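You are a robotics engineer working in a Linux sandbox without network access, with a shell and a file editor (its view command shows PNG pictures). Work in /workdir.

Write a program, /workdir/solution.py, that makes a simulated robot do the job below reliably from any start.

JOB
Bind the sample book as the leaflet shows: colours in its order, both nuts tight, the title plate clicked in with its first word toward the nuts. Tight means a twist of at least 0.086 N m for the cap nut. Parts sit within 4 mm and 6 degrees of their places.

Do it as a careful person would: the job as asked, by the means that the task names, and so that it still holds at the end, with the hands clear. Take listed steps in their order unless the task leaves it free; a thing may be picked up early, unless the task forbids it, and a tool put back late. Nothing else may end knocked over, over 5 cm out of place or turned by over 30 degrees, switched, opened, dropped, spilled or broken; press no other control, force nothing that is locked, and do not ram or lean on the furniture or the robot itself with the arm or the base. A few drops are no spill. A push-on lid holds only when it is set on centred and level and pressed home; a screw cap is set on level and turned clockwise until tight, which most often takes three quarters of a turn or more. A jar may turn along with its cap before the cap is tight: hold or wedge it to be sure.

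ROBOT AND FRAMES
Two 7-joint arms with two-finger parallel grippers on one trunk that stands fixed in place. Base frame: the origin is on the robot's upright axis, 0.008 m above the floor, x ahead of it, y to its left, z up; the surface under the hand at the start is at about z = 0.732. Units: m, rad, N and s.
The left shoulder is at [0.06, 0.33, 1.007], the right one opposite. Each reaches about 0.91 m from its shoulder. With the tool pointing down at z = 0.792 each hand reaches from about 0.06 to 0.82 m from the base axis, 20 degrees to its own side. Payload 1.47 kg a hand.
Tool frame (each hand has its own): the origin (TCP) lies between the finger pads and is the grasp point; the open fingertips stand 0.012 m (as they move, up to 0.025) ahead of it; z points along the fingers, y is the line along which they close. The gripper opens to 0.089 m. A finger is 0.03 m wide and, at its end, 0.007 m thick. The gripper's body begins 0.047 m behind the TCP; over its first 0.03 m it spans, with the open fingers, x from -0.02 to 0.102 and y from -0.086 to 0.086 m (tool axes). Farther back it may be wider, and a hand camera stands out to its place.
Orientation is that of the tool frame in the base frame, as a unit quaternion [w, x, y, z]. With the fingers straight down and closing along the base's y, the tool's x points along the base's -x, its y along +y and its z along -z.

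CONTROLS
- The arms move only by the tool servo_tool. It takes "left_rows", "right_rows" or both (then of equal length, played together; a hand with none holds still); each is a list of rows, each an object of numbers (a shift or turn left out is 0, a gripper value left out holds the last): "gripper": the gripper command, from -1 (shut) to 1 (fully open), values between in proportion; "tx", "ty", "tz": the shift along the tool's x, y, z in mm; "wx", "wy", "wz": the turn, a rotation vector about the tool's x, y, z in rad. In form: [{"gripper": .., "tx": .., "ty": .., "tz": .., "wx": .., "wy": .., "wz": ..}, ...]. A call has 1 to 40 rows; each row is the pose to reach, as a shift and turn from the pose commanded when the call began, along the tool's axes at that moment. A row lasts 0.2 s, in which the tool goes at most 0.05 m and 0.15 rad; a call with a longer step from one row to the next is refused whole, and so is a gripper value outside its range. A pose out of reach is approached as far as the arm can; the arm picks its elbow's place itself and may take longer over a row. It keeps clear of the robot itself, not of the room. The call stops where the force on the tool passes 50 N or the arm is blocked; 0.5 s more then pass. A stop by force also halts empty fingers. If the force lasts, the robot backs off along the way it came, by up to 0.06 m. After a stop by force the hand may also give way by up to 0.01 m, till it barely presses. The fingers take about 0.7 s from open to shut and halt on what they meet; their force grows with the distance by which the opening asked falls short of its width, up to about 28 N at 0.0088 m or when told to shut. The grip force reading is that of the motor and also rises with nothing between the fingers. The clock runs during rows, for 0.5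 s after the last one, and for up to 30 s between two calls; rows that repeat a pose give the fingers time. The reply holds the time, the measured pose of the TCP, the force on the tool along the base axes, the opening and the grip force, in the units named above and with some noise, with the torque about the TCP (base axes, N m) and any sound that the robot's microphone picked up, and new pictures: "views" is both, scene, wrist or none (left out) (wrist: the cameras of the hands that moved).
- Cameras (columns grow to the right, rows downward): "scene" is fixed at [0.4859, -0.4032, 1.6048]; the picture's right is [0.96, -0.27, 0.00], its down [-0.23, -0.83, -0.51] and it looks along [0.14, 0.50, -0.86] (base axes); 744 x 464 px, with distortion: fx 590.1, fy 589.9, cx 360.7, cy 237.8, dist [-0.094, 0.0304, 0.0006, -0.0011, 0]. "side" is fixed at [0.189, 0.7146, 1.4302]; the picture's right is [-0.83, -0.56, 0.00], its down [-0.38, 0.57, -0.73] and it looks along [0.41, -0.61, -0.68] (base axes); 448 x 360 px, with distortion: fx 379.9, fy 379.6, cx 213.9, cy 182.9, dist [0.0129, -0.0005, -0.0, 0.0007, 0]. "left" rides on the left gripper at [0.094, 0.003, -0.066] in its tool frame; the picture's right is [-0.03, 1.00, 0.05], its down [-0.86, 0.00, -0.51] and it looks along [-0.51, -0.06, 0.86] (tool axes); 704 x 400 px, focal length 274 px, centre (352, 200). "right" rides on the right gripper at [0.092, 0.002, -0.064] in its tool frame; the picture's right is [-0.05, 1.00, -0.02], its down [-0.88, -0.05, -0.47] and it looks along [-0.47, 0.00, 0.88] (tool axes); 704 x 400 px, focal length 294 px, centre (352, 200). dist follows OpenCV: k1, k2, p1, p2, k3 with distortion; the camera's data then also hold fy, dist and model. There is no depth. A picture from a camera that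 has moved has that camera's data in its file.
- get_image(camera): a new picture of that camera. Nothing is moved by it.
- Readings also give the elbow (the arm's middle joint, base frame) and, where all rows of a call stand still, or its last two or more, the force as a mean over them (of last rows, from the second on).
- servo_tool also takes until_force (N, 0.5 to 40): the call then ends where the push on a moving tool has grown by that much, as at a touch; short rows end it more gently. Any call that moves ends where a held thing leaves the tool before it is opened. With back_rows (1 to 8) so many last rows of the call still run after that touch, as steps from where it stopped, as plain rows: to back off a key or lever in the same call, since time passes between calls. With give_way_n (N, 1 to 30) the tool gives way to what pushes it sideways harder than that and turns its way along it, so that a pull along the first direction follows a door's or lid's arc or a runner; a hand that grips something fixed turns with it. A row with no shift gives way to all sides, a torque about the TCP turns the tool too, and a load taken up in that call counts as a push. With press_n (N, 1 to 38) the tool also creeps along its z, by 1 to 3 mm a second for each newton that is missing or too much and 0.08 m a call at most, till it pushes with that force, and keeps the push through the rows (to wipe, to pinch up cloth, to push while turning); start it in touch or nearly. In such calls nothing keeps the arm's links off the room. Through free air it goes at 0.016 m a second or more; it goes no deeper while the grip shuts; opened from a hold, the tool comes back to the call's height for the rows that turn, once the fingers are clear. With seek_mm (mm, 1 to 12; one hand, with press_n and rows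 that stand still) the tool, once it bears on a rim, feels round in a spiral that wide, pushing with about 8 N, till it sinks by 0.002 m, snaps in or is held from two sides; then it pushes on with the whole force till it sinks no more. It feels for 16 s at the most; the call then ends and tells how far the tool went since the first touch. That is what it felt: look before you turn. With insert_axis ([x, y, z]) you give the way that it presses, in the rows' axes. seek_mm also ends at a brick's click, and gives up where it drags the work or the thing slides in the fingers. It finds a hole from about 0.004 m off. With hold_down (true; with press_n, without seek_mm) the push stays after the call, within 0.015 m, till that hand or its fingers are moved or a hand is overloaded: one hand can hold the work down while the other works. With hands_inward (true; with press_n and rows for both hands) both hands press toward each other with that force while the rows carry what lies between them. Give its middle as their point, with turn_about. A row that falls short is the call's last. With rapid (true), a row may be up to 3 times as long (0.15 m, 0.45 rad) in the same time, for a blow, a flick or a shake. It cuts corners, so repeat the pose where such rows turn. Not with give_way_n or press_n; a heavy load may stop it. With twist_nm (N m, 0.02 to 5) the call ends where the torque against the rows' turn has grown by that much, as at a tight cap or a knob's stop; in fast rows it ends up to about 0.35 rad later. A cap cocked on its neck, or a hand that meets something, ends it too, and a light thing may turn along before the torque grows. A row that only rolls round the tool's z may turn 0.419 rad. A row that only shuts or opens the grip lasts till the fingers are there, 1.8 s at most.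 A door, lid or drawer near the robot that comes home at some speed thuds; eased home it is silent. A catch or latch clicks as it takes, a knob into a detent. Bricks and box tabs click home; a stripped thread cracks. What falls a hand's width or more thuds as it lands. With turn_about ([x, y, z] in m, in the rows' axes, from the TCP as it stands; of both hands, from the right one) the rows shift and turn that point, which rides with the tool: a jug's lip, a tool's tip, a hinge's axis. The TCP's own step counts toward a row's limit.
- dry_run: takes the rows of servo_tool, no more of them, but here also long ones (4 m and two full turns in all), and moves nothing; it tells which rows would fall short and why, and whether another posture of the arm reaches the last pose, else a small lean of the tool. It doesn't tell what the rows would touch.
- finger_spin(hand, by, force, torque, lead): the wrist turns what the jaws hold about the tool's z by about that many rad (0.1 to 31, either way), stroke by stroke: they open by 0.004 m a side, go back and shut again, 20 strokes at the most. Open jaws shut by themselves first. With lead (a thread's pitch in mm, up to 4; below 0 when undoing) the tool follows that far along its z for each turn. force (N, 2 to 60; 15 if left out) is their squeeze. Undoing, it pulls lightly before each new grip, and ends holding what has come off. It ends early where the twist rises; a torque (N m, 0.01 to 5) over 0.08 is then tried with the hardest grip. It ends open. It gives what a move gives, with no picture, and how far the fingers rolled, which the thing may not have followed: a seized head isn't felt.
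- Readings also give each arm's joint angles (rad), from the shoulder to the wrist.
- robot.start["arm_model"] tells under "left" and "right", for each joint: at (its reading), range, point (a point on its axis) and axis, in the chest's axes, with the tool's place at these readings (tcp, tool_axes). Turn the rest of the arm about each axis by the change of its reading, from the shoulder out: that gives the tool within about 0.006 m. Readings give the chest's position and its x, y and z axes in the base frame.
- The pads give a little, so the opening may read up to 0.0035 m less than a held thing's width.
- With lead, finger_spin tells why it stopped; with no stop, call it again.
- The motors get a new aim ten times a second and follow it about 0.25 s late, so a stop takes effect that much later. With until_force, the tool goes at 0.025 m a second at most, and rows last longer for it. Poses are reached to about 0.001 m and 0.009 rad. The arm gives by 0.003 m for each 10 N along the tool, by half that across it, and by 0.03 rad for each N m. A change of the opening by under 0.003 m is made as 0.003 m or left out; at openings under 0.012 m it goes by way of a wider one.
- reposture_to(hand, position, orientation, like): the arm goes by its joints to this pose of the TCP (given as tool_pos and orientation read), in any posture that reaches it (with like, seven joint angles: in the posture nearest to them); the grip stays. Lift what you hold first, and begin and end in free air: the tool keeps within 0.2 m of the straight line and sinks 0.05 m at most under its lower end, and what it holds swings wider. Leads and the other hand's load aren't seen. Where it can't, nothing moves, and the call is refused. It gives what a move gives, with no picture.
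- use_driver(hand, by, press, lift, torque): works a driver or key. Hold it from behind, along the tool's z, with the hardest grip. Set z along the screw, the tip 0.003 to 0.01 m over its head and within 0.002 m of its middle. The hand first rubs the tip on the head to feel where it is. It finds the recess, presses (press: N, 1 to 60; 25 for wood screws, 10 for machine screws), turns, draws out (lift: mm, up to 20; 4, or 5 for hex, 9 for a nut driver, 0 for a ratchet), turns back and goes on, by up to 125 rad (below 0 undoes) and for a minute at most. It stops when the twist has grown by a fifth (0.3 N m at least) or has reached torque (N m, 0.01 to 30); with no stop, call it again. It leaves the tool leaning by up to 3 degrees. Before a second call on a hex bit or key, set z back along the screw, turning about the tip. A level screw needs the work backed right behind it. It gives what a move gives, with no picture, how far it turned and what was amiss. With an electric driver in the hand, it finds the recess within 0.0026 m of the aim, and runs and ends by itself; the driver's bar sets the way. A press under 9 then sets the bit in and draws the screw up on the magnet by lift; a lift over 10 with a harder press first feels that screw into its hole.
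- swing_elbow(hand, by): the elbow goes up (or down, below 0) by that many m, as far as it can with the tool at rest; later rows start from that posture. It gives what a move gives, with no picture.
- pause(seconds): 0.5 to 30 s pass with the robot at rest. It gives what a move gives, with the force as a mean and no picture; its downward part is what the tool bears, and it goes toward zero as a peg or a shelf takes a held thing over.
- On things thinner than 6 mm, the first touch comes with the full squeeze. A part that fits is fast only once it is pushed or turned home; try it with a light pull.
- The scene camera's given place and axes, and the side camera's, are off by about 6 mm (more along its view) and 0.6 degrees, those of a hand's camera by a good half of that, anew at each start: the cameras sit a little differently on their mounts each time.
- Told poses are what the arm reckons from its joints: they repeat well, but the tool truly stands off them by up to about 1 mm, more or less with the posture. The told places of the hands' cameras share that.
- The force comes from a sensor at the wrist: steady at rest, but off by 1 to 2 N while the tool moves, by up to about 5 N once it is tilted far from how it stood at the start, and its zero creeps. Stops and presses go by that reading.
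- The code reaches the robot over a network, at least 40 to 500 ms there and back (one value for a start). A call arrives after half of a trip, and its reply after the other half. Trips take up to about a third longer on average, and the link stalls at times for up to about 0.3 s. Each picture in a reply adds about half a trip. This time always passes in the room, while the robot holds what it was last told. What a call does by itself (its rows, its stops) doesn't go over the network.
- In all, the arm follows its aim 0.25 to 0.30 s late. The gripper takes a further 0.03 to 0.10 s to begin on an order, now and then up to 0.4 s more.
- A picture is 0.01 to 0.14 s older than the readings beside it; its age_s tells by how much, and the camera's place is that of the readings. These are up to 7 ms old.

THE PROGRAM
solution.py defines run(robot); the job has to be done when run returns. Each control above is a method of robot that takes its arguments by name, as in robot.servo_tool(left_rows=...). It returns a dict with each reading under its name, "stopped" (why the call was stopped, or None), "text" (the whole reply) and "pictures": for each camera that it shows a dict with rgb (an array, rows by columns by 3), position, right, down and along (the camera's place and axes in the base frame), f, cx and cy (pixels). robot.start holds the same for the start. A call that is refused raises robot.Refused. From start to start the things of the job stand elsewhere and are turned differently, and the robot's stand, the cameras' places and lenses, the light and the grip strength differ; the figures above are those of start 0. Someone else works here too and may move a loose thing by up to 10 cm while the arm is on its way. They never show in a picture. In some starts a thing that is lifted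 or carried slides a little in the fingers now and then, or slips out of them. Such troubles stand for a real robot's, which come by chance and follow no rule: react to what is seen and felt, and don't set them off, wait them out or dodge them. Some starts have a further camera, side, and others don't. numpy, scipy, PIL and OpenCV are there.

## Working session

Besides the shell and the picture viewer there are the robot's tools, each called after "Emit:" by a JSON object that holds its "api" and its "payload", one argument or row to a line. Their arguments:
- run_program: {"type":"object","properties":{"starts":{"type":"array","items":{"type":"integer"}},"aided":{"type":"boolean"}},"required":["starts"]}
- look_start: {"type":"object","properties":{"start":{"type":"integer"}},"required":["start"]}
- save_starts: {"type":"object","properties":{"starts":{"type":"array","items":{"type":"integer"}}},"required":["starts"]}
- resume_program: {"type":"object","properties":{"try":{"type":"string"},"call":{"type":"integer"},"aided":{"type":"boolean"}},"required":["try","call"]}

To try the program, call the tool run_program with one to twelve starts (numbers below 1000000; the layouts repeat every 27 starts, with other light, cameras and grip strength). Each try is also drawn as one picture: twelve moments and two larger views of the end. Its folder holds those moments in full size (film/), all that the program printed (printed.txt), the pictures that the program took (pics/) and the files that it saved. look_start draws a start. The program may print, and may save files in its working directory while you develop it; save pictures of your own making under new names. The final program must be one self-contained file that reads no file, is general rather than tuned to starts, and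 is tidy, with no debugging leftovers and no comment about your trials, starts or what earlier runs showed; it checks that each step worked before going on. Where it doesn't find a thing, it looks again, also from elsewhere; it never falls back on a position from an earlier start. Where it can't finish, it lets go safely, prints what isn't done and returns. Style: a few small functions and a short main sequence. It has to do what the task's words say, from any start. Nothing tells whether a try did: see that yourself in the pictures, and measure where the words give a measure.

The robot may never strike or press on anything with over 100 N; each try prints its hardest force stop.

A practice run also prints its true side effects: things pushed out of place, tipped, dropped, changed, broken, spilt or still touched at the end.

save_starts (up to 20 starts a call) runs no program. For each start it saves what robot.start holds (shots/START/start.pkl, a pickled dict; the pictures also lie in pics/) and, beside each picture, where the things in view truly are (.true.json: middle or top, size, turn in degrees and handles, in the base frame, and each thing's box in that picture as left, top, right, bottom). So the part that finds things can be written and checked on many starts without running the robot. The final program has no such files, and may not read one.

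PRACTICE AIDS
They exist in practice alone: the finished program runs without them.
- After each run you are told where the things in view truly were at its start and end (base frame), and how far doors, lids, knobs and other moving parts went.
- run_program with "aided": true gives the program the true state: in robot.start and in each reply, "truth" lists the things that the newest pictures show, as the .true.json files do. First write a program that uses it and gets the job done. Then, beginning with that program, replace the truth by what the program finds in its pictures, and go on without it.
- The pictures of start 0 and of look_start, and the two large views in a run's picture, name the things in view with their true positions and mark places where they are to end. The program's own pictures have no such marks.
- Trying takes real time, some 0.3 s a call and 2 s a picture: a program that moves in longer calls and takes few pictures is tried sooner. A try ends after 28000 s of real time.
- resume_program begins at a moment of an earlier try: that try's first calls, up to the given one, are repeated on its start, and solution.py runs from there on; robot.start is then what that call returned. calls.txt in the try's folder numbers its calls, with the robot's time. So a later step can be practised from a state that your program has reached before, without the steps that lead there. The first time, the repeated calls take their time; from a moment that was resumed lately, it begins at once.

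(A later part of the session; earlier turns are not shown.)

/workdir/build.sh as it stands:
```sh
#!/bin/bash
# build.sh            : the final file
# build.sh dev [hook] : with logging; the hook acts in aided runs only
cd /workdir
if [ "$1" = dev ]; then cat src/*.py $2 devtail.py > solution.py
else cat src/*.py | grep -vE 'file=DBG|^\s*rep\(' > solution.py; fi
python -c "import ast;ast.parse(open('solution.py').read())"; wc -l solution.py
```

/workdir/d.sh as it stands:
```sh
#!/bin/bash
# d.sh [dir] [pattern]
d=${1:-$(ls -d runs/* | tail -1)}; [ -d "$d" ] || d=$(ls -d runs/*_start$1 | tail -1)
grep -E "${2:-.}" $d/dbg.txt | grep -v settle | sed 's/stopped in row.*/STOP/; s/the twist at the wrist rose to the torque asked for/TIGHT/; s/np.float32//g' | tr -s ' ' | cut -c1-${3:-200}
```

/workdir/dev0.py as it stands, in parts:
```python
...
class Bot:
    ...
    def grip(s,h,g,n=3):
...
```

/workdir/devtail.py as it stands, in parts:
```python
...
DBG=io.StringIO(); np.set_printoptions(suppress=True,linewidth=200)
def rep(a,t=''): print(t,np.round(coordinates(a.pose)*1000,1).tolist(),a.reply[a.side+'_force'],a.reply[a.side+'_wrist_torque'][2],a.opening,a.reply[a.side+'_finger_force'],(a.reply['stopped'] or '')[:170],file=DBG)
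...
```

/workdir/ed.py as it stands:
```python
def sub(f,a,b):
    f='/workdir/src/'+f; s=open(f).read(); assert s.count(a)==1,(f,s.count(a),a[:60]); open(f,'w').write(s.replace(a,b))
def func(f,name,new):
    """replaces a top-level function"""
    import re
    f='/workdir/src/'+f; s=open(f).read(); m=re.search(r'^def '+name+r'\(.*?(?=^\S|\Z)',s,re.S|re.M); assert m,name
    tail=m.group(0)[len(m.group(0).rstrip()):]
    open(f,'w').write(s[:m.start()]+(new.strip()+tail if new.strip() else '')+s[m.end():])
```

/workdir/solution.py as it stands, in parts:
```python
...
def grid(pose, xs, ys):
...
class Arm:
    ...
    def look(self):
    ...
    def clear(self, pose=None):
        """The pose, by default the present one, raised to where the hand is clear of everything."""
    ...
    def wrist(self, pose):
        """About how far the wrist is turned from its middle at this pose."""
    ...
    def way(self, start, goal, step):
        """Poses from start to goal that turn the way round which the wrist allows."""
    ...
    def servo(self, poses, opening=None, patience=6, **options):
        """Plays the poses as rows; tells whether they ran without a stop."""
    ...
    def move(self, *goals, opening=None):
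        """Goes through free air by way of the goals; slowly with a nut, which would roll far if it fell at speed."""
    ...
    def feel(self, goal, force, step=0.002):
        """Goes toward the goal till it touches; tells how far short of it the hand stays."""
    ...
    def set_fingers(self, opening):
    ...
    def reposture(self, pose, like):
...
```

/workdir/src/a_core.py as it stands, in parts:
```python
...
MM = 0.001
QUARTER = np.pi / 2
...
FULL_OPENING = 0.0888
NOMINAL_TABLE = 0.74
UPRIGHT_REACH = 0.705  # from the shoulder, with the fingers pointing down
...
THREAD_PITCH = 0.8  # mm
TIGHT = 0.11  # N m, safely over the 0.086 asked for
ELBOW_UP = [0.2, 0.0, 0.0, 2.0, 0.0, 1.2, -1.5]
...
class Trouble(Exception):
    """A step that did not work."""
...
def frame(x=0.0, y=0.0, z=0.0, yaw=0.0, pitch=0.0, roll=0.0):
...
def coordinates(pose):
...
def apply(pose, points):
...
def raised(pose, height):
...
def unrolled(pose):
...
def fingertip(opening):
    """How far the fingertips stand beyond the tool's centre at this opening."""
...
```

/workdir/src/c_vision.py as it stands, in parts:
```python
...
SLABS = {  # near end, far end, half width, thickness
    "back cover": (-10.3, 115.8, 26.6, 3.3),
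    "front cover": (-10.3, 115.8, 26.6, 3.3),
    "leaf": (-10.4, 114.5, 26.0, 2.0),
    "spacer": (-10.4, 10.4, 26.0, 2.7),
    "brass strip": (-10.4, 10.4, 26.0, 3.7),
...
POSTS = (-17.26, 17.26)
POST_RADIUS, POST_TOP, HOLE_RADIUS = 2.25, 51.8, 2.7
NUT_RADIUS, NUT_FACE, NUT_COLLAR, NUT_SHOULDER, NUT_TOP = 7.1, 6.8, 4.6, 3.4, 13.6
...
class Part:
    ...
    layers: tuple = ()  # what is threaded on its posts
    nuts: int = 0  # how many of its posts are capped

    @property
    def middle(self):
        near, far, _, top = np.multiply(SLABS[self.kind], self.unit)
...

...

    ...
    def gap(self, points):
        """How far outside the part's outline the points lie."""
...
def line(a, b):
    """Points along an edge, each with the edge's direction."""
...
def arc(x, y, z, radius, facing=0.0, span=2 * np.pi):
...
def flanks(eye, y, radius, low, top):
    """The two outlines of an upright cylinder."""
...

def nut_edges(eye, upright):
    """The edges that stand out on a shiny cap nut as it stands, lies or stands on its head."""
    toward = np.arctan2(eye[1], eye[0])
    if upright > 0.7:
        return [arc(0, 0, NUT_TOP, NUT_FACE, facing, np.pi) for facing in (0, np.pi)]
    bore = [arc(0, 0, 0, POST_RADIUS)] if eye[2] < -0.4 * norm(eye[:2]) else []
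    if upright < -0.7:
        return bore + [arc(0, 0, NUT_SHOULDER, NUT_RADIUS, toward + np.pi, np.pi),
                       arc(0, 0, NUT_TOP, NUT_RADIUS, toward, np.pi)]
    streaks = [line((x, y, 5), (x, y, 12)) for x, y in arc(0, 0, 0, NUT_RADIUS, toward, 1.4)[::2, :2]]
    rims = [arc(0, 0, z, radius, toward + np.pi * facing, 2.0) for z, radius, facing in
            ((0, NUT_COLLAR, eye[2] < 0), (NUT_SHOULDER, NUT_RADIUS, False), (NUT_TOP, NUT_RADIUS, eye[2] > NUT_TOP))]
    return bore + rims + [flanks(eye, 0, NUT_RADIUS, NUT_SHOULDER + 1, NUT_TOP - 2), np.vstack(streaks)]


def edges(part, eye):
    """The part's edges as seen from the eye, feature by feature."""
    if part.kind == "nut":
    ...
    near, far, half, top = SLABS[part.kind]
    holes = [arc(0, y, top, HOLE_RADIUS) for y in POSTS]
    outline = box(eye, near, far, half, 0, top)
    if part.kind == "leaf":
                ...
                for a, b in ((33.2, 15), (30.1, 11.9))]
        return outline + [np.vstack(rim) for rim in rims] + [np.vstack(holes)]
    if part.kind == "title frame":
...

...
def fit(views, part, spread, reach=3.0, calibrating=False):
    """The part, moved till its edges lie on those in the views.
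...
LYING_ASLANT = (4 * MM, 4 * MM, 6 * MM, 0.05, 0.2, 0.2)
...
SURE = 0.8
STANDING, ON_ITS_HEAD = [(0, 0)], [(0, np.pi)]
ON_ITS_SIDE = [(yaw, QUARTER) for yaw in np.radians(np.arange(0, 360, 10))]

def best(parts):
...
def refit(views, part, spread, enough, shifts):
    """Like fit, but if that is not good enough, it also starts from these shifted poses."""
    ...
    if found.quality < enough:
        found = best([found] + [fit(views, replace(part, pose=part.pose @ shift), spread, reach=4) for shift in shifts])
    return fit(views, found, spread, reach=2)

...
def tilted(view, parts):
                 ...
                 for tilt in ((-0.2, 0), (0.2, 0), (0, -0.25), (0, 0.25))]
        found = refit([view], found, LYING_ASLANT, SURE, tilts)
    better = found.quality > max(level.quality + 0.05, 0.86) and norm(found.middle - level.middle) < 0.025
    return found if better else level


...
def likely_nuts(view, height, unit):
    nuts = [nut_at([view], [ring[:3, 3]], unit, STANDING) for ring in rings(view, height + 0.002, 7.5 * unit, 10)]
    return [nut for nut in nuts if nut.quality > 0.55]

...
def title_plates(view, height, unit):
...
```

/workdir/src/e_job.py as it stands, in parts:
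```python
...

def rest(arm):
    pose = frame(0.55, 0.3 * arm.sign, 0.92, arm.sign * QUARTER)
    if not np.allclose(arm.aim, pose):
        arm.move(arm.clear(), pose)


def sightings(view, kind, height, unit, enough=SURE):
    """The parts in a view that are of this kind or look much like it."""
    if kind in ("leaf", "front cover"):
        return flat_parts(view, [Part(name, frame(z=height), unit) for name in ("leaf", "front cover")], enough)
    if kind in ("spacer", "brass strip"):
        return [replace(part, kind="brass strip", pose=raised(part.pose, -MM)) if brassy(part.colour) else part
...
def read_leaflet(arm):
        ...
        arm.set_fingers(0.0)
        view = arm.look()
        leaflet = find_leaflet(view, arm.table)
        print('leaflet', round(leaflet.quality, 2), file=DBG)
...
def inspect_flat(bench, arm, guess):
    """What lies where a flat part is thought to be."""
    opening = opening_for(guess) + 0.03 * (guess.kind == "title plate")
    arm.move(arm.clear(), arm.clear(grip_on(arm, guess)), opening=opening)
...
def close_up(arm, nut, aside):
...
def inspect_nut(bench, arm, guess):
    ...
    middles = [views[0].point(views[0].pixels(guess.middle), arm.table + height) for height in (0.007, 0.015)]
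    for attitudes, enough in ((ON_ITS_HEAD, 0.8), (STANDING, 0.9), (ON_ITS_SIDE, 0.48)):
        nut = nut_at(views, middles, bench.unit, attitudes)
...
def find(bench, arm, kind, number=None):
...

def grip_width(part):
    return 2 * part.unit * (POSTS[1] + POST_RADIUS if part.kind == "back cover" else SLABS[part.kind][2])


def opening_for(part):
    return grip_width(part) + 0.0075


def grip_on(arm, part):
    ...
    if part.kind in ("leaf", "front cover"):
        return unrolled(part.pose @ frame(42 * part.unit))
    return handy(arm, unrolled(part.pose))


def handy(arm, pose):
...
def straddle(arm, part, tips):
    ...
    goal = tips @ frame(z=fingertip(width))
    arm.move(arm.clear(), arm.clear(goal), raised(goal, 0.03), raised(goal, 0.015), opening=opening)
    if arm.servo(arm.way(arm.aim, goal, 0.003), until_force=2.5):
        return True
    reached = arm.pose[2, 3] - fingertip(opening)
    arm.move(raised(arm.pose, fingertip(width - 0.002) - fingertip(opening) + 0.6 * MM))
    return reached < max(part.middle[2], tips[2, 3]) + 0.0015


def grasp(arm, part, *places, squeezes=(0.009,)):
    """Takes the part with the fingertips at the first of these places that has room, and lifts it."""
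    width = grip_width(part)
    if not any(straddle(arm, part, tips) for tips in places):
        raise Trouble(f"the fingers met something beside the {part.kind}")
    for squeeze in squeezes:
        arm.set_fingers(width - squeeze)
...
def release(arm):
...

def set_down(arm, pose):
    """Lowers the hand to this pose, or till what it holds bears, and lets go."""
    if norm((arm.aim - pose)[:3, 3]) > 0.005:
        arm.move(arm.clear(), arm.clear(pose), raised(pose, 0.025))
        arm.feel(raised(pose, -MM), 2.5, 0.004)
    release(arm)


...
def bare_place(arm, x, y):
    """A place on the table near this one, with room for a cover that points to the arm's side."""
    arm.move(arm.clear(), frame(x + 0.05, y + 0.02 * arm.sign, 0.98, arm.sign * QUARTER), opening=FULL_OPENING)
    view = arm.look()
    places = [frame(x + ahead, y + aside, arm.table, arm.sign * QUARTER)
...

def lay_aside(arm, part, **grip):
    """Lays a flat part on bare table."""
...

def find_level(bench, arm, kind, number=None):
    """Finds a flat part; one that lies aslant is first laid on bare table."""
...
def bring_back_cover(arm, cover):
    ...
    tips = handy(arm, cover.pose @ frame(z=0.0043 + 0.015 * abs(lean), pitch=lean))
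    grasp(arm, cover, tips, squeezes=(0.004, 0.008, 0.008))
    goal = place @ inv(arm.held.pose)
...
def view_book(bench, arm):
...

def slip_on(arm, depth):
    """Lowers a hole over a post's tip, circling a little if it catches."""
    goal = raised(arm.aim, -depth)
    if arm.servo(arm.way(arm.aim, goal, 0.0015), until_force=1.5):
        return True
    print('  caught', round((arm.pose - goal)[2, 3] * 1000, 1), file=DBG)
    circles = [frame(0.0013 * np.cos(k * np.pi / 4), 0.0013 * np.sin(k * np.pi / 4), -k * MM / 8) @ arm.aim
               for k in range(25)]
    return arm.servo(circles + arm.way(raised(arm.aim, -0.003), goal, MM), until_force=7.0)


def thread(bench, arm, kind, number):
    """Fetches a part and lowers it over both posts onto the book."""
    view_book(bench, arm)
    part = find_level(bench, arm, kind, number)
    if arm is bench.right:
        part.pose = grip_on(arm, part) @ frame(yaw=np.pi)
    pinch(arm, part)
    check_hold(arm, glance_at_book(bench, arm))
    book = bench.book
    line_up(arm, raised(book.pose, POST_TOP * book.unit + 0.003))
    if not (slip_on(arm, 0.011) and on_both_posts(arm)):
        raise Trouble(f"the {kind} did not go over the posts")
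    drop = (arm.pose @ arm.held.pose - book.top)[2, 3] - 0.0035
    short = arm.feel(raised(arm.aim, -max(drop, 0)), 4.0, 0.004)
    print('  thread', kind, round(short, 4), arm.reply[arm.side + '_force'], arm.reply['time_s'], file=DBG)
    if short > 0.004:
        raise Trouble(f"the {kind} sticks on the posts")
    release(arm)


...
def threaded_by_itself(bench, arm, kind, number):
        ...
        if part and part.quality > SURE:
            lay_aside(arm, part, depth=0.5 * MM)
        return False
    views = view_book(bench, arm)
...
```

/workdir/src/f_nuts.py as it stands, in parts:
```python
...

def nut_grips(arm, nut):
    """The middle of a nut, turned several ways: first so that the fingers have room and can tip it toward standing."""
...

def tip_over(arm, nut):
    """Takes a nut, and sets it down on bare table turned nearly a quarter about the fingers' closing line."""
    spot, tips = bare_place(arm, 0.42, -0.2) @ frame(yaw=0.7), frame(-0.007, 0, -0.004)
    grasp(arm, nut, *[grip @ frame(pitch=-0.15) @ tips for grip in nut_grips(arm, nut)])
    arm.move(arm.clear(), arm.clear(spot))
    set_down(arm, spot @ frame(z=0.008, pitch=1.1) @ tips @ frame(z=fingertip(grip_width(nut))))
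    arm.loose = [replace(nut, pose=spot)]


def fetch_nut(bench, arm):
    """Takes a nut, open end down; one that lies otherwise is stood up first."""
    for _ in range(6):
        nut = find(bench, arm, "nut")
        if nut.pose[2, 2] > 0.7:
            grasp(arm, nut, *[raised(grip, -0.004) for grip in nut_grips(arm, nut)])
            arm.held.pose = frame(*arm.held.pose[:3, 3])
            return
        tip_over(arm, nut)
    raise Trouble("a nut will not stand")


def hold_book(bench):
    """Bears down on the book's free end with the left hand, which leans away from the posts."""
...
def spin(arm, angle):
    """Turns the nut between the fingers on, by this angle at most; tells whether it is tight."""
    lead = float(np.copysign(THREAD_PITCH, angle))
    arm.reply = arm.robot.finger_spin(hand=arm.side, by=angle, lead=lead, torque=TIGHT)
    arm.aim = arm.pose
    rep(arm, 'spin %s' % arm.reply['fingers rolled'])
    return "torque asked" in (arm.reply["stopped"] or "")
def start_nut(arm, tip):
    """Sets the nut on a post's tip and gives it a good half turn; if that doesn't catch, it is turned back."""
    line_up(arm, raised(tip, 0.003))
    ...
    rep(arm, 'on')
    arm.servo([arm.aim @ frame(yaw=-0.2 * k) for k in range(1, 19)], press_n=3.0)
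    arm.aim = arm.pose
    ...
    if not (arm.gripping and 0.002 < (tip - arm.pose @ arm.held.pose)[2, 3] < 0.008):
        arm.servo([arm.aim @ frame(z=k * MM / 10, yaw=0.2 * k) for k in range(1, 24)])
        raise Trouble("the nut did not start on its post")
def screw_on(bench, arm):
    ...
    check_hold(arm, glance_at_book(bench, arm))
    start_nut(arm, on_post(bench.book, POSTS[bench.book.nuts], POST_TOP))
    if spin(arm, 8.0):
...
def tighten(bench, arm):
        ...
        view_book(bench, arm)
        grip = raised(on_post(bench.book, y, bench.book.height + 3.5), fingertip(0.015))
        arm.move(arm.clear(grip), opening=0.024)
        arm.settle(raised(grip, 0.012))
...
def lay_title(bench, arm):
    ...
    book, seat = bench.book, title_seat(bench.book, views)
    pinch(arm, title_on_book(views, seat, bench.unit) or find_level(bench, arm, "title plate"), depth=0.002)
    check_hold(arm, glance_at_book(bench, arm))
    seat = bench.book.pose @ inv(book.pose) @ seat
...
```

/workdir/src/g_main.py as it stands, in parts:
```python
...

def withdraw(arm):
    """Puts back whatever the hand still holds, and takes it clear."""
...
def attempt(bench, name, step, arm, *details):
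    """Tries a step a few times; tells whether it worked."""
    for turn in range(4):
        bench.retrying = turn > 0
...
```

```bash
cd /workdir && cp -r src bak/src_050 && python - <<'E'
from ed import *
# ---- vision
sub('c_vision.py','''    nuts: int = 0  # how many of its posts are capped
''','''    nuts: int = 0  # how many of its posts are capped
    threaded: bool = False  # whether posts fill its holes
    crosswise: bool = False  # whether the fingers close along its x
''')
sub('c_vision.py','''    holes = [arc(0, y, top, HOLE_RADIUS) for y in POSTS]
''','''    holes = [] if part.threaded else [arc(0, y, top, HOLE_RADIUS) for y in POSTS]
''')
sub('c_vision.py','''        return outline + [np.vstack(rim) for rim in rims] + [np.vstack(holes)]''','''        return outline + [np.vstack(feature) for feature in rims + [holes] if feature]''')
func('c_vision.py','nut_edges','''
def nut_edges(eye, upright):
    """The edges that stand out on a shiny cap nut as it stands, stands on its head or lies."""
    toward, slope = np.arctan2(eye[1], eye[0]), (eye[2] - NUT_TOP / 2) / norm(eye[:2])
    if upright > 0.7:
        return [arc(0, 0, NUT_TOP, NUT_FACE, facing, np.pi) for facing in (0, np.pi)]
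    bore, far_rim = arc(0, 0, 0, POST_RADIUS), arc(0, 0, NUT_TOP, NUT_RADIUS, toward + np.pi, 2.0)
    if upright < -0.7:
        return [bore, arc(0, 0, NUT_SHOULDER, NUT_RADIUS, toward + np.pi, np.pi),
                arc(0, 0, NUT_TOP, NUT_RADIUS, toward, np.pi)]
    rims = [arc(0, 0, z, radius, toward, span)
            for z, radius, span in ((0, NUT_COLLAR, 2.0), (NUT_SHOULDER, NUT_RADIUS, 2.0), (NUT_TOP, NUT_RADIUS, 2.4))]
    sides = [flanks(eye, 0, NUT_RADIUS, NUT_SHOULDER + 1, NUT_TOP - 2), flanks(eye, 0, NUT_COLLAR, 0, 2.6)]
    streaks = [np.vstack([line((x, y, low), (x, y, top)) for x, y in arc(0, 0, 0, NUT_RADIUS, toward, 1.4)[::2, :2]])
               for low, top in ((4.8, 8), (9, 12.2))]
    return rims + sides + streaks + ([far_rim] if slope > 0.4 else [bore] if slope < -0.4 else [])
''')
sub('c_vision.py','''ON_ITS_SIDE = [(yaw, QUARTER) for yaw in np.radians(np.arange(0, 360, 10))]''','''ON_ITS_SIDE = [(yaw, pitch) for yaw in np.radians(np.arange(0, 360, 10)) for pitch in (QUARTER, 1.0)]''')
sub('c_vision.py','''        found = best([found] + [fit(views, replace(part, pose=part.pose @ shift), spread, reach=4) for shift in shifts])
''','''        other = best(fit(views, replace(part, pose=part.pose @ shift), spread, reach=4) for shift in shifts)
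        found = other if other.quality > found.quality + 0.1 else found
''')
sub('c_vision.py','''        found = refit([view], found, LYING_ASLANT, SURE, tilts)
''','''        found = refit([view], found, LYING_ASLANT, SURE, tilts)
        for _ in range(2):
            found = fit([view], found, LYING_ASLANT, reach=2)
''')
sub('c_vision.py','nut.quality > 0.55]','nut.quality > 0.5]')
# ---- job
func('e_job.py','rest','''
def rest(arm):
    """Takes the hand to its side of the table, and the elbow back up if it has swung out."""
    pose = frame(0.55, 0.3 * arm.sign, 0.92, arm.sign * QUARTER)
    if not np.allclose(arm.aim, pose):
        arm.move(arm.clear(), pose)
        if abs(arm.reply[arm.side + "_joint angles"][2]) > 0.7:
            print('  elbow', arm.reply[arm.side + "_joint angles"], arm.reply[arm.side + "_elbow"], file=DBG)
            arm.reposture(pose, ELBOW_UP)
            print('  elbow', arm.reply[arm.side + "_joint angles"], arm.reply[arm.side + "_elbow"], file=DBG)
''')
sub('e_job.py','(ON_ITS_SIDE, 0.48)','(ON_ITS_SIDE, 0.33)')
func('e_job.py','grip_width','''
def grip_width(part):
    _, far, half, _ = SLABS[part.kind]
    return 2 * part.unit * (POSTS[1] + POST_RADIUS if part.kind == "back cover" else far if part.crosswise else half)
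''')
func('e_job.py','opening_for','''
def opening_for(part):
    return grip_width(part) * (1.25 if part.crosswise else 1) + 0.0075
''')
sub('e_job.py','''    return handy(arm, unrolled(part.pose))
''','''    return handy(arm, frame(*coordinates(part.pose)[:4]) @ frame(yaw=QUARTER * part.crosswise))
''')
sub('e_job.py','''        return unrolled(part.pose @ frame(42 * part.unit))
''','''        return frame(*coordinates(part.pose @ frame(42 * part.unit))[:5])
''')
func('a_core.py','unrolled','')
sub('e_job.py','''    arm.move(arm.clear(), arm.clear(goal), raised(goal, 0.03), raised(goal, 0.015), opening=opening)
    if arm.servo''','''    above = raised(goal, max(arm.table + 0.06 - tips[2, 3], 0.015))
    arm.move(arm.clear(), arm.clear(above), above, opening=opening)
    if arm.servo''')
sub('e_job.py','''    reached = arm.pose[2, 3] - fingertip(opening)
''','''    reached = arm.pose[2, 3] - fingertip(opening)
    print('  straddle', part.crosswise, round(reached - tips[2, 3], 4), file=DBG)
''')
sub('e_job.py','''def grasp(arm, part, *places, squeezes=(0.009,)):
    """Takes the part with the fingertips at the first of these places that has room, and lifts it."""
    width = grip_width(part)
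    if not any(straddle(arm, part, tips) for tips in places):
        raise Trouble(f"the fingers met something beside the {part.kind}")
''','''def grasp(arm, grips, squeezes=(0.009,)):
    """Takes and lifts a part with the first of these grips that has room; a grip is the part and the tips' place."""
    part = next((part for part, tips in grips if straddle(arm, part, tips)), None)
    if not part:
        raise Trouble("the fingers find no room beside the part")
    width = grip_width(part)
''')
func('e_job.py','pinch','''
def pinch(arm, part, depth):
    """Takes a flat part by its edges; if need be a little farther along or, if it is short, by its other two."""
    grips = [(part, grip_on(arm, part) @ frame(x, 0, -depth)) for x in (0.0, 0.012, -0.012)]
    across = replace(part, crosswise=True)
    if opening_for(across) < FULL_OPENING:
        canted = abs(part.pose[2, 1]) > 0.2
        grips.insert(0 if canted else len(grips), (across, raised(grip_on(arm, across), -depth)))
    grasp(arm, grips)
''')
func('e_job.py','set_down','''
def set_down(arm, pose):
    """Lowers the hand to this pose, or till what it holds bears, and lets go."""
    arm.move(arm.clear(), arm.clear(pose), raised(pose, 0.025))
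    arm.feel(raised(pose, -MM), 2.5, 0.004)
    release(arm)
''')
sub('e_job.py','''    arm.move(arm.clear(), frame(x + 0.05, y + 0.02 * arm.sign, 0.98, arm.sign * QUARTER), opening=FULL_OPENING)
''','''    beyond, opening = (0.07, None) if arm.held else (0.02, FULL_OPENING)
    arm.move(arm.clear(), frame(x + 0.05, y + beyond * arm.sign, 0.98, arm.sign * QUARTER), opening=opening)
''')
func('e_job.py','lay_aside','''
def lay_aside(arm):
    """Lays the flat part in the fingers on bare table."""
    pose = bare_place(arm, 0.42, 0.2 * arm.sign) @ frame(0.042, 0, fingertip(arm.opening))
    arm.loose.insert(0, replace(arm.held, pose=pose @ arm.held.pose, crosswise=False))
    set_down(arm, pose)
''')
func('e_job.py','find_level','''
def fetch_flat(bench, arm, kind, number=None, depth=0.0035):
    """Takes a flat part squarely; one that lies aslant or hemmed in is first laid on bare table."""
    for _ in range(3):
        part = find(bench, arm, kind, number)
        pinch(arm, part, depth)
        if part.pose[2, 2] > np.cos(0.08) and not arm.held.crosswise:
            return
        lay_aside(arm)
    raise Trouble(f"the {kind} will not lie level and free")
''')
sub('e_job.py','grasp(arm, cover, tips, squeezes','grasp(arm, [(cover, tips)], squeezes')
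sub('e_job.py','''    view = arm.look()
    shifted, part''','''    view, arm.held.threaded = arm.look(), True
    shifted, part''')
func('e_job.py','slip_on','''
def slip_on(arm, depth):
    """Lowers a hole over a post's tip, circling a little if it catches; tells whether it went on."""
    goal, well_on = raised(arm.aim, -depth), arm.pose[2, 3] - 0.0075
    if not arm.servo(arm.way(arm.aim, goal, 0.0015), until_force=1.5) and arm.pose[2, 3] > well_on:
        print('  caught', round((arm.pose - goal)[2, 3] * 1000, 1), file=DBG)
        circles = [frame(0.0013 * np.cos(k * np.pi / 4), 0.0013 * np.sin(k * np.pi / 4), -k * MM / 8) @ arm.aim
                   for k in range(25)]
        arm.servo(circles + arm.way(raised(arm.aim, -0.003), goal, MM), until_force=7.0)
    return not arm.reply["stopped"] or arm.pose[2, 3] < well_on
''')
func('e_job.py','thread','''
def thread(bench, arm, kind, number):
    """Fetches a part and lowers it over both posts onto the book."""
    view_book(bench, arm)
    fetch_flat(bench, arm, kind, number)
    if arm is bench.right:
        arm.held.pose = frame(*arm.held.pose[:3, 3], np.pi)  # its parts fit either way round
    check_hold(arm, glance_at_book(bench, arm))
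    book = bench.book
    line_up(arm, book.pose @ frame(AIM_OFF[arm.side], 0, POST_TOP * book.unit + 0.003))
    room = (arm.pose @ arm.held.pose - book.top)[2, 3] - 0.0045
    lowest, entry = raised(arm.aim, -room), min(room, 0.011)
    if not (slip_on(arm, entry) and on_both_posts(arm)):
        raise Trouble(f"the {kind} did not go over the posts")
    if room > entry and arm.feel(lowest, 4.0, 0.004) > 0.004:
        raise Trouble(f"the {kind} sticks on the posts")
    print('  thread', kind, round(room, 4), round((arm.pose - lowest)[2, 3], 4), arm.reply[arm.side + '_force'], arm.reply['time_s'], file=DBG)
    release(arm)
''')
sub('a_core.py','''THREAD_PITCH''','''AIM_OFF = {"left": 0.0, "right": -0.9 * MM}  # along the book, from where the posts seem to be
THREAD_PITCH''')
sub('e_job.py','''            lay_aside(arm, part, depth=0.5 * MM)
''','''            pinch(arm, part, 0.5 * MM)
            lay_aside(arm)
''')
# ---- nuts
func('f_nuts.py','nut_grips','''
def nut_grips(arm, nut, tips, graze):
    """Grips that graze the title plate by this much at most: first those with room that can tip the nut upright."""
    arm.move(arm.clear(), arm.clear(frame(*nut.middle, -QUARTER)), opening=FULL_OPENING)
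    plates = title_plates(arm.look(), arm.table + 0.01, nut.unit)
    view = close_up(arm, nut, 0.0)

    def overlap(pose):
        fingers = grid(pose @ tips, np.linspace(-0.017, 0.017, 12), np.linspace(-0.021, 0.021, 14))
        return max([0.0] + [-plate.gap(fingers).min() for plate in plates])

    def cost(pose):
        crowding = max(clutter(view, pose, (-0.017, 0.017), ys) for ys in ((-0.021, -0.011), (0.011, 0.021)))
        askew = norm(pose[:3, 0] + nut.pose[:3, 2])
        return 300 * overlap(pose) + 3 * crowding + askew + 0.01 * abs(arm.wrist(pose) - 1)

    chosen = []
    for pose in sorted((frame(*nut.middle, yaw) for yaw in np.radians(np.arange(0, 360, 10))), key=cost):
        distinct = all(abs(pose[:3, 0] @ other[:3, 0]) < 0.9 for other in chosen)
        if distinct and overlap(pose) <= graze and -2.6 < arm.wrist(pose) < 2.9:
            chosen.append(pose)
    print('  grips', [np.round(apply(inv(p.pose), nut.middle) * 1000) for p in plates], [(round(np.degrees(coordinates(p)[3])), round(cost(p), 2)) for p in chosen], file=DBG)
    return [(nut, pose @ tips) for pose in chosen]
''')
func('f_nuts.py','tip_over','''
def tip_over(arm, nut):
    """Takes a nut between the fingers' corners, and sets it down on bare table, turned toward standing."""
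    spot, tips = bare_place(arm, 0.42, -0.2) @ frame(yaw=0.7), frame(pitch=-0.15) @ frame(-0.007, 0, -0.004)
    grasp(arm, nut_grips(arm, nut, tips, graze=0.01))
    turn = np.arccos(np.clip(nut.pose[2, 2], np.cos(1.25), 1))
    arm.move(arm.clear(), arm.clear(spot))
    set_down(arm, spot @ frame(z=0.008, pitch=turn) @ tips @ frame(z=fingertip(grip_width(nut))))
    arm.loose = [replace(nut, pose=spot)]
''')
func('f_nuts.py','fetch_nut','''
def fetch_nut(bench, arm):
    """Takes a nut, open end down; one that lies otherwise or is hemmed in is first stood on bare table."""
    for _ in range(6):
        nut = find(bench, arm, "nut")
        grips = nut_grips(arm, nut, frame(z=-0.004), graze=0.0) if nut.pose[2, 2] > 0.7 else []
        if grips:
            grasp(arm, grips)
            arm.held.pose = frame(*arm.held.pose[:3, 3])
            return
        tip_over(arm, nut)
    raise Trouble("a nut will not stand")
''')
func('f_nuts.py','on_post','''
def wound(arm, point, way=1):
    """The level pose at a point from which the wrist can turn far clockwise, or far the other way."""
    return frame(*point, 1.4 * way - arm.wrist(frame(*point)))


def on_post(arm, book, y, z):
    return wound(arm, apply(book.pose, np.multiply((0, y, z), book.unit)))
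''')
sub('f_nuts.py','on_post(bench.book, POSTS','on_post(arm, bench.book, POSTS')
sub('f_nuts.py','on_post(bench.book, y','on_post(arm, bench.book, y')
sub('f_nuts.py','''    lead = float(np.copysign(THREAD_PITCH, angle))
    arm.reply = arm.robot.finger_spin(hand=arm.side, by=angle, lead=lead, torque=TIGHT)
''','''    way = 1 if angle > 0 else -1
    arm.set_fingers(ROUND_A_NUT)
    arm.move(wound(arm, arm.aim[:3, 3], way))
    rep(arm, 'wound %s' % arm.reply[arm.side + '_joint angles'])
    arm.reply = arm.robot.finger_spin(hand=arm.side, by=angle, lead=way * THREAD_PITCH, torque=TIGHT)
''')
sub('f_nuts.py',"rep(arm, 'spin %s' % arm.reply['fingers rolled'])","rep(arm, 'spin %s %s' % (arm.reply['fingers rolled'], arm.reply[arm.side + '_joint angles']))")
sub('f_nuts.py','opening=0.024','opening=ROUND_A_NUT')
sub('a_core.py','NOMINAL_TABLE','ROUND_A_NUT = 0.024  # the opening at which the fingers turn freely round it\nNOMINAL_TABLE')
sub('f_nuts.py','for k in range(1, 19)]','for k in range(1, 22)]')
sub('f_nuts.py','for k in range(1, 24)]','for k in range(1, 27)]')
sub('f_nuts.py','gives it a good half turn','gives it two thirds of a turn')
sub('f_nuts.py','''    pinch(arm, title_on_book(views, seat, bench.unit) or find_level(bench, arm, "title plate"), depth=0.002)
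''','''    plate = title_on_book(views, seat, bench.unit)
    if plate:
        pinch(arm, plate, depth=0.002)
    else:
        fetch_flat(bench, arm, "title plate", depth=0.002)
''')
# ---- main
func('g_main.py','withdraw','''
def let_go(arm):
    """Empties the hand: what it has lifted is set down safely."""
    if arm.gripping and not arm.held:
        arm.set_fingers(arm.opening + 0.01)
    elif arm.gripping and norm((arm.aim - arm.source)[:3, 3]) < 0.005:
        release(arm)
    elif arm.gripping and arm.held.kind in ("nut", "back cover"):
        set_down(arm, arm.source)
    elif arm.gripping:
        lay_aside(arm)
    arm.held = None


def withdraw(arm):
    for _ in range(3):
        try:
            let_go(arm)
            return rest(arm)
        except (Trouble, arm.robot.Refused) as trouble:
            print(f"withdrawing: {trouble}")
''')
sub('g_main.py','for turn in range(4)','for turn in range(5)')
E
./build.sh && awk 'length>120' solution.py; python -m pyflakes solution.py 2>&1 | head
python - <<'E'
# how often does the finger force read >1 with open, empty fingers? and the hand's yaw / xy drift through spins
import pickle,glob,numpy as np
n=0;bad=[]
for d in sorted(glob.glob('/workdir/runs/051_*')):
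    L=pickle.load(open(d+'/log.pkl','rb'))
    for i,(nm,k,o) in enumerate(L):
        if nm=='finger_spin' and 'refused' not in o:
            p=[x for x in L[:i] if 'right_tool_pos' in x[2]][-1][2]
            print(d[-3:],k['by'],o['fingers rolled'],np.round((np.array(o['right_tool_pos'])-p['right_tool_pos'])*1000,1),p['right_joint angles'][6],o['right_joint angles'][6],o['right_width'],o['right_finger_force']) if d[-3:] in('202','207') else 0
E
```

```text
1430 solution.py
python3.13: No module named pyflakes
202 8.0 7.994 [ 0.  -0.5 -0.2] 2.166 0.827 0.0237 0.1
202 25.0 17.628 [-2.2 -2.7 -1.8] 0.827 2.719 0.0228 0.1
202 25.0 10.21 [ 0.8  0.5 -0.6] 2.719 0.445 0.0228 0.1
202 8.0 7.994 [-0.3  0.5 -1.3] 2.253 0.885 0.024 0.0
202 25.0 20.769 [-0.9 -0.1 -3.3] 0.885 2.794 0.0237 0.1
202 25.0 8.692 [ 0.4  0.  -1.1] 2.794 2.204 0.0228 0.0
202 25.0 2.251 [-0.2  0.   0.5] -1.356 -0.054 0.0237 0.2
202 25.0 0.471 [-0.4  0.4  0.2] -1.319 -1.686 0.0228 0.0
202 25.0 0.017 [-0.3 -0.3 -0.1] -1.353 -1.133 0.0237 0.1
202 25.0 0.017 [ 0.3 -0.4  0. ] -1.309 -1.194 0.0228 0.1
207 8.0 7.994 [-0.1 -0.2 -0.1] 2.175 0.806 0.0239 0.1
207 25.0 17.628 [-0.7 -1.2 -2.3] 0.806 2.69 0.0229 0.2
207 25.0 6.336 [-0.8  0.3  0.3] 2.69 0.052 0.0236 0.1
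207 8.0 7.994 [0.1 0.2 0.1] 2.265 0.867 0.0229 0.0
207 25.0 20.769 [-1.6 -0.5 -2.5] 0.867 2.766 0.0229 0.0
207 25.0 6.336 [ 0.5  0.5 -0.4] 2.766 -0.138 0.0229 0.0
207 25.0 1.71 [ 0.  -0.2 -0.5] -1.297 0.037 0.0236 0.2
207 25.0 0.017 [-0.2  0.4  0.3] -1.283 -1.176 0.0229 0.0
207 25.0 0.227 [-0.5 -0.1  0.1] -1.326 -0.991 0.0236 0.0
```

```bash
cd /workdir && grep -n "spin(" src/*.py && grep -n "def let_go\|def fetch_flat\|def wound" src/*.py
```

```text
src/f_nuts.py:73:def spin(arm, angle):
src/f_nuts.py:79:    arm.reply = arm.robot.finger_spin(hand=arm.side, by=angle, lead=way * THREAD_PITCH, torque=TIGHT)
src/f_nuts.py:107:    if spin(arm, 8.0):
src/f_nuts.py:108:        spin(arm, -arm.reply["fingers rolled"] - 8)
src/f_nuts.py:112:    any(spin(arm, 25.0) for _ in range(4))
src/f_nuts.py:127:        firm = firm + 1 if spin(arm, 25.0) and arm.reply["fingers rolled"] < 0.3 else 0
src/e_job.py:297:def fetch_flat(bench, arm, kind, number=None, depth=0.0035):
src/f_nuts.py:64:def wound(arm, point, way=1):
src/g_main.py:27:def let_go(arm):
```

```bash
cd /workdir && python - <<'E'
from ed import *
sub('f_nuts.py','''def spin(arm, angle):
    """Turns the nut between the fingers on, by this angle at most; tells whether it is tight."""''','''def spin(arm, grip, angle):
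    """Turns on the nut that the fingers took at this pose, by this angle at most; tells whether it is tight."""''')
sub('f_nuts.py','wound(arm, arm.aim[:3, 3], way)','wound(arm, (*grip[:2, 3], arm.aim[2, 3]), way)')
sub('f_nuts.py','''    if spin(arm, 8.0):
        spin(arm, -''','''    grip = arm.aim
    if spin(arm, grip, 8.0):
        spin(arm, grip, -''')
sub('f_nuts.py','any(spin(arm, 25.0)','any(spin(arm, grip, 25.0)')
sub('f_nuts.py','if spin(arm, 25.0) and','if spin(arm, grip, 25.0) and')
E
./build.sh && awk 'length>120' solution.py; ./build.sh dev; ls runs | tail -2; du -sh runs; df -h . | tail -1
```

```text
1431 solution.py
1480 solution.py
052_start212
053_start212
5.2G	runs
/dev/vda        252G  7.2G   74G   9% /
```

Emit:
{"api": "run_program", "payload": {
  "starts": [284,294,280,290]
}}

```text
start 284: the simulator could not run this start; take another

start 294: the simulator could not run this start; take another

start 280: the simulator could not run this start; take another

start 290: the simulator could not run this start; take another
```

Emit:
{"api": "run_program", "payload": {
  "starts": [230]
}}

```text
start 230: the program ran to its end; ended at 1609 s after 694 calls; force stops 0; side effects: none; picture: runs/055_start230/film.png
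truly, at the start (base frame, m): back cover middle [0.664, -0.025, 0.765], turned 9.0 degrees; green sample leaf middle [0.666, 0.166, 0.758], turned 80.0 degrees; spacer middle [0.736, -0.325, 0.758], turned -78.0 degrees; red sample leaf middle [0.766, 0.316, 0.758], turned 85.0 degrees; spacer middle [0.669, -0.208, 0.758], turned -115.0 degrees; blue sample leaf middle [0.837, 0.3, 0.758], turned 78.0 degrees; spacer middle [0.66, -0.266, 0.758], turned 66.0 degrees; yellow sample leaf middle [0.737, 0.156, 0.758], turned 85.0 degrees; spacer middle [0.648, -0.312, 0.758], turned 92.0 degrees; purple sample leaf middle [0.69, 0.325, 0.758], turned 80.0 degrees; spacer middle [0.767, -0.178, 0.758], turned -115.0 degrees; orange sample leaf middle [0.595, 0.181, 0.758], turned 73.0 degrees; spacer middle [0.757, -0.229, 0.758], turned 66.0 degrees; black sample leaf middle [0.624, 0.332, 0.758], turned 79.0 degrees; spacer middle [0.744, -0.28, 0.758], turned -73.0 degrees; front cover middle [0.809, 0.142, 0.759], turned -93.0 degrees
truly, at the end (base frame, m): back cover middle [0.386, 0.032, 0.765], turned 90.0 degrees; green sample leaf middle [0.386, 0.032, 0.745], turned 91.0 degrees; spacer middle [0.386, -0.021, 0.769], turned -90.0 degrees; red sample leaf middle [0.386, 0.032, 0.75], turned 90.0 degrees; spacer middle [0.386, -0.021, 0.746], turned -90.0 degrees; blue sample leaf middle [0.386, 0.032, 0.755], turned 90.0 degrees; spacer middle [0.386, -0.021, 0.75], turned 90.0 degrees; yellow sample leaf middle [0.385, 0.032, 0.76], turned 90.0 degrees; spacer middle [0.386, -0.021, 0.774], turned 90.0 degrees; purple sample leaf middle [0.385, 0.032, 0.765], turned 90.0 degrees; spacer middle [0.386, -0.021, 0.76], turned -90.0 degrees; orange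 sample leaf middle [0.386, 0.032, 0.77], turned 90.0 degrees; spacer middle [0.386, -0.021, 0.755], turned 90.0 degrees; black sample leaf middle [0.386, 0.032, 0.776], turned 90.0 degrees; spacer middle [0.386, -0.021, 0.764], turned -90.0 degrees; front cover middle [0.387, 0.032, 0.781], turned 89.0 degrees
The book is bound.
```

```bash
cd /workdir; ./d.sh runs/055_start230 'nut|title|grips|spin|wound|elbow|caught|straddle|sunk|!!|thread brass' 190; python drift.py 55
```

```text
 caught 5.7
 caught 6.3
 caught 5.9
 caught 6.8
 caught 6.4
 thread brass strip 0.0107 0.0003 [-0.3, -0.5, -0.1] 853.7
== first nut 893.4 480
 nut 1 [ 0.5938 -0.1604 0.0151] [ 0. 0. -1.] 0.32
 nut 1 [ 0.5963 -0.1563 0.0152] [0. 0. 1.] 0.99
found nut None [ 0.5963 -0.1563 0.7545] 0.0 0.99
 grips [array([-115., 29., -5.])] [(-110, np.float64(1.45)), (-170, np.float64(1.45)), (-140, np.float64(1.49)), (-80, np.float64(1.5)), (-50, np.float64(1.67)), (-20, np.float64(1.68))]
 caught 0.6
 sunk [-0.00159319 0.00069078 0.00436539]
wound [0.447, 0.227, 0.288, 2.255, -0.105, 0.672, -1.33] [404.2, -19.9, 814.3, -1001.6, -1.8, 1.0] [-0.2, -0.3, 0.0] 0.01 0.0245 0.0 
spin 7.994 [0.552, 0.223, 0.183, 2.255, -0.073, 0.672, 0.377] [403.7, -20.4, 812.7, -2730.7, -1.6, 7.8] [-0.1, -0.5, 0.0] 0.0 0.0245 0.1 
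wound [0.33, 0.241, 0.408, 2.253, -0.159, 0.675, -1.286] [403.5, -19.4, 812.7, -1003.3, -5.4, -1.6] [-0.2, -0.5, -0.2] 0.01 0.0245 0.1 
spin 19.897 [0.745, 0.215, -0.012, 2.269, 0.019, 0.661, 2.779] [400.5, -21.8, 811.1, 1079.5, 1.0, 9.9] [-0.2, -0.6, 0.0] 0.02 0.0245 0.0 
wound [0.23, 0.257, 0.508, 2.255, -0.204, 0.668, -1.251] [403.8, -19.2, 810.9, -1006.0, -1.8, 1.0] [0.0, -0.4, -0.2] 0.02 0.0245 0.0 
spin 4.259 [0.396, 0.239, 0.339, 2.258, -0.134, 0.663, -0.03] [403.9, -20.6, 810.2, -2279.6, -1.7, 3.6] [-0.3, -0.5, -0.4] 0.03 0.0245 0.0 TIGHT
== second nut 1107.5 530
 nut 1 [ 0.5522 -0.3207 0.015 ] [ 0. 0. -1.] 0.23
 nut 1 [ 0.5554 -0.3182 0.0151] [0. 0. 1.] 0.98
found nut None [ 0.5554 -0.3182 0.7544] 0.0 0.98
 grips [array([ 43., -18., -4.])] []
 grips [array([ 43., -18., -5.])] [(50, np.float64(2.26)), (80, np.float64(2.78)), (110, np.float64(3.91)), (-30, np.float64(4.56)), (180, np.float64(4.85))]
 nut 1 [ 0.4198 -0.202 0.015 ] [ 0. 0. -1.] 0.31
 nut 1 [ 0.4199 -0.1992 0.0069] [0. 0. 1.] 0.99
found nut None [ 0.4199 -0.1992 0.7462] 0.0 0.99
 grips [] [(-110, np.float64(1.42)), (-140, np.float64(1.42)), (-170, np.float64(1.43)), (-20, np.float64(1.61)), (-80, np.float64(1.64)), (-50, np.float64(1.72))]
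 sunk [-0.000716 -0.00059555 0.004365 ]
wound [0.447, 0.155, 0.339, 2.351, -0.093, 0.648, -1.332] [369.2, -20.8, 814.4, -954.1, -5.4, -1.7] [-0.4, -0.2, -0.1] 0.02 0.0245 0.1 
spin 7.994 [0.522, 0.154, 0.264, 2.354, -0.073, 0.644, 0.37] [368.9, -21.0, 813.4, -2669.1, -0.9, 3.9] [-0.3, -0.2, -0.1] 0.02 0.0245 0.1 
wound [0.351, 0.166, 0.433, 2.349, -0.12, 0.648, -1.307] [369.9, -20.4, 813.7, -960.4, -3.6, -2.6] [-0.4, -0.3, 0.0] 0.02 0.0245 0.0 
spin 19.722 [0.661, 0.154, 0.117, 2.354, -0.007, 0.639, 2.625] [369.1, -21.3, 811.7, 1299.8, -3.7, 14.8] [-0.1, 0.0, 0.0] 0.02 0.0245 0.1 
wound [0.272, 0.176, 0.511, 2.351, -0.157, 0.641, -1.285] [370.4, -20.4, 811.7, -953.2, -6.2, 1.0] [-0.1, 0.1, 0.1] 0.03 0.0245 0.1 
spin 4.852 [0.449, 0.161, 0.335, 2.358, -0.103, 0.632, 0.389] [369.5, -20.7, 811.6, -2667.1, 4.4, 7.2] [-0.2, 0.1, -0.1] 0.02 0.0245 0.0 TIGHT
== tightening the nuts 1364.1 595
wound [0.414, 0.236, 0.318, 2.255, -0.119, 0.668, -1.311] [404.7, -21.0, 811.0, -1012.3, -1.0, -1.7] [0.0, 0.1, 0.2] 0.04 0.0245 0.1 
spin 1.117 [0.611, 0.227, 0.12, 2.257, -0.038, 0.663, 0.387] [404.4, -20.5, 810.9, -2769.5, -3.6, -2.7] [-0.1, -0.1, 0.1] 0.04 0.0245 0.0 TIGHT
wound [0.513, 0.159, 0.271, 2.354, -0.073, 0.637, -1.346] [369.0, -20.6, 811.5, -954.1, -0.9, -1.8] [0.0, 0.0, 0.1] 0.03 0.0245 0.1 
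spin 0.559 [0.466, 0.161, 0.318, 2.356, -0.08, 0.637, -1.609] [368.3, -20.4, 811.1, -687.8, 3.8, -1.3] [-0.1, 0.3, 0.0] 0.03 0.0245 0.1 TIGHT
wound [0.464, 0.225, 0.269, 2.265, -0.098, 0.658, -1.33] [403.7, -21.3, 811.8, -1008.8, -0.8, 2.7] [-0.3, 0.2, 0.0] 0.03 0.0245 0.1 
spin 0.035 [0.482, 0.225, 0.251, 2.262, -0.093, 0.66, -1.152] [403.9, -20.8, 811.9, -1191.0, -0.5, 2.8] [-0.1, 0.3, -0.1] 0.03 0.0245 0.0 TIGHT
wound [0.511, 0.155, 0.274, 2.361, -0.075, 0.628, -1.346] [368.7, -20.9, 811.7, -954.1, -2.6, 3.6] [-0.2, 0.3, 0.1] 0.03 0.0245 0.1 
spin 0.035 [0.513, 0.152, 0.271, 2.363, -0.072, 0.627, -1.258] [368.8, -21.6, 811.8, -1044.5, 0.3, 4.5] [0.0, 0.1, 0.0] 0.03 0.0245 0.0 TIGHT
== title plate 1506.7 651
found title plate None [ 0.5714 -0.2741 0.7594] -87.5 0.99
055_start230 l shift [-0.4 -0.5 0.3] held-grasp [0.2 0.4] in-over [ 0.1 -0.2]| s shift [-0.3 -0.1 4.8] held-grasp [ 0.6 -0.2] in-over [ 0.3 -0.1]| cycle [-0.9 -0.3 -1.3]
```

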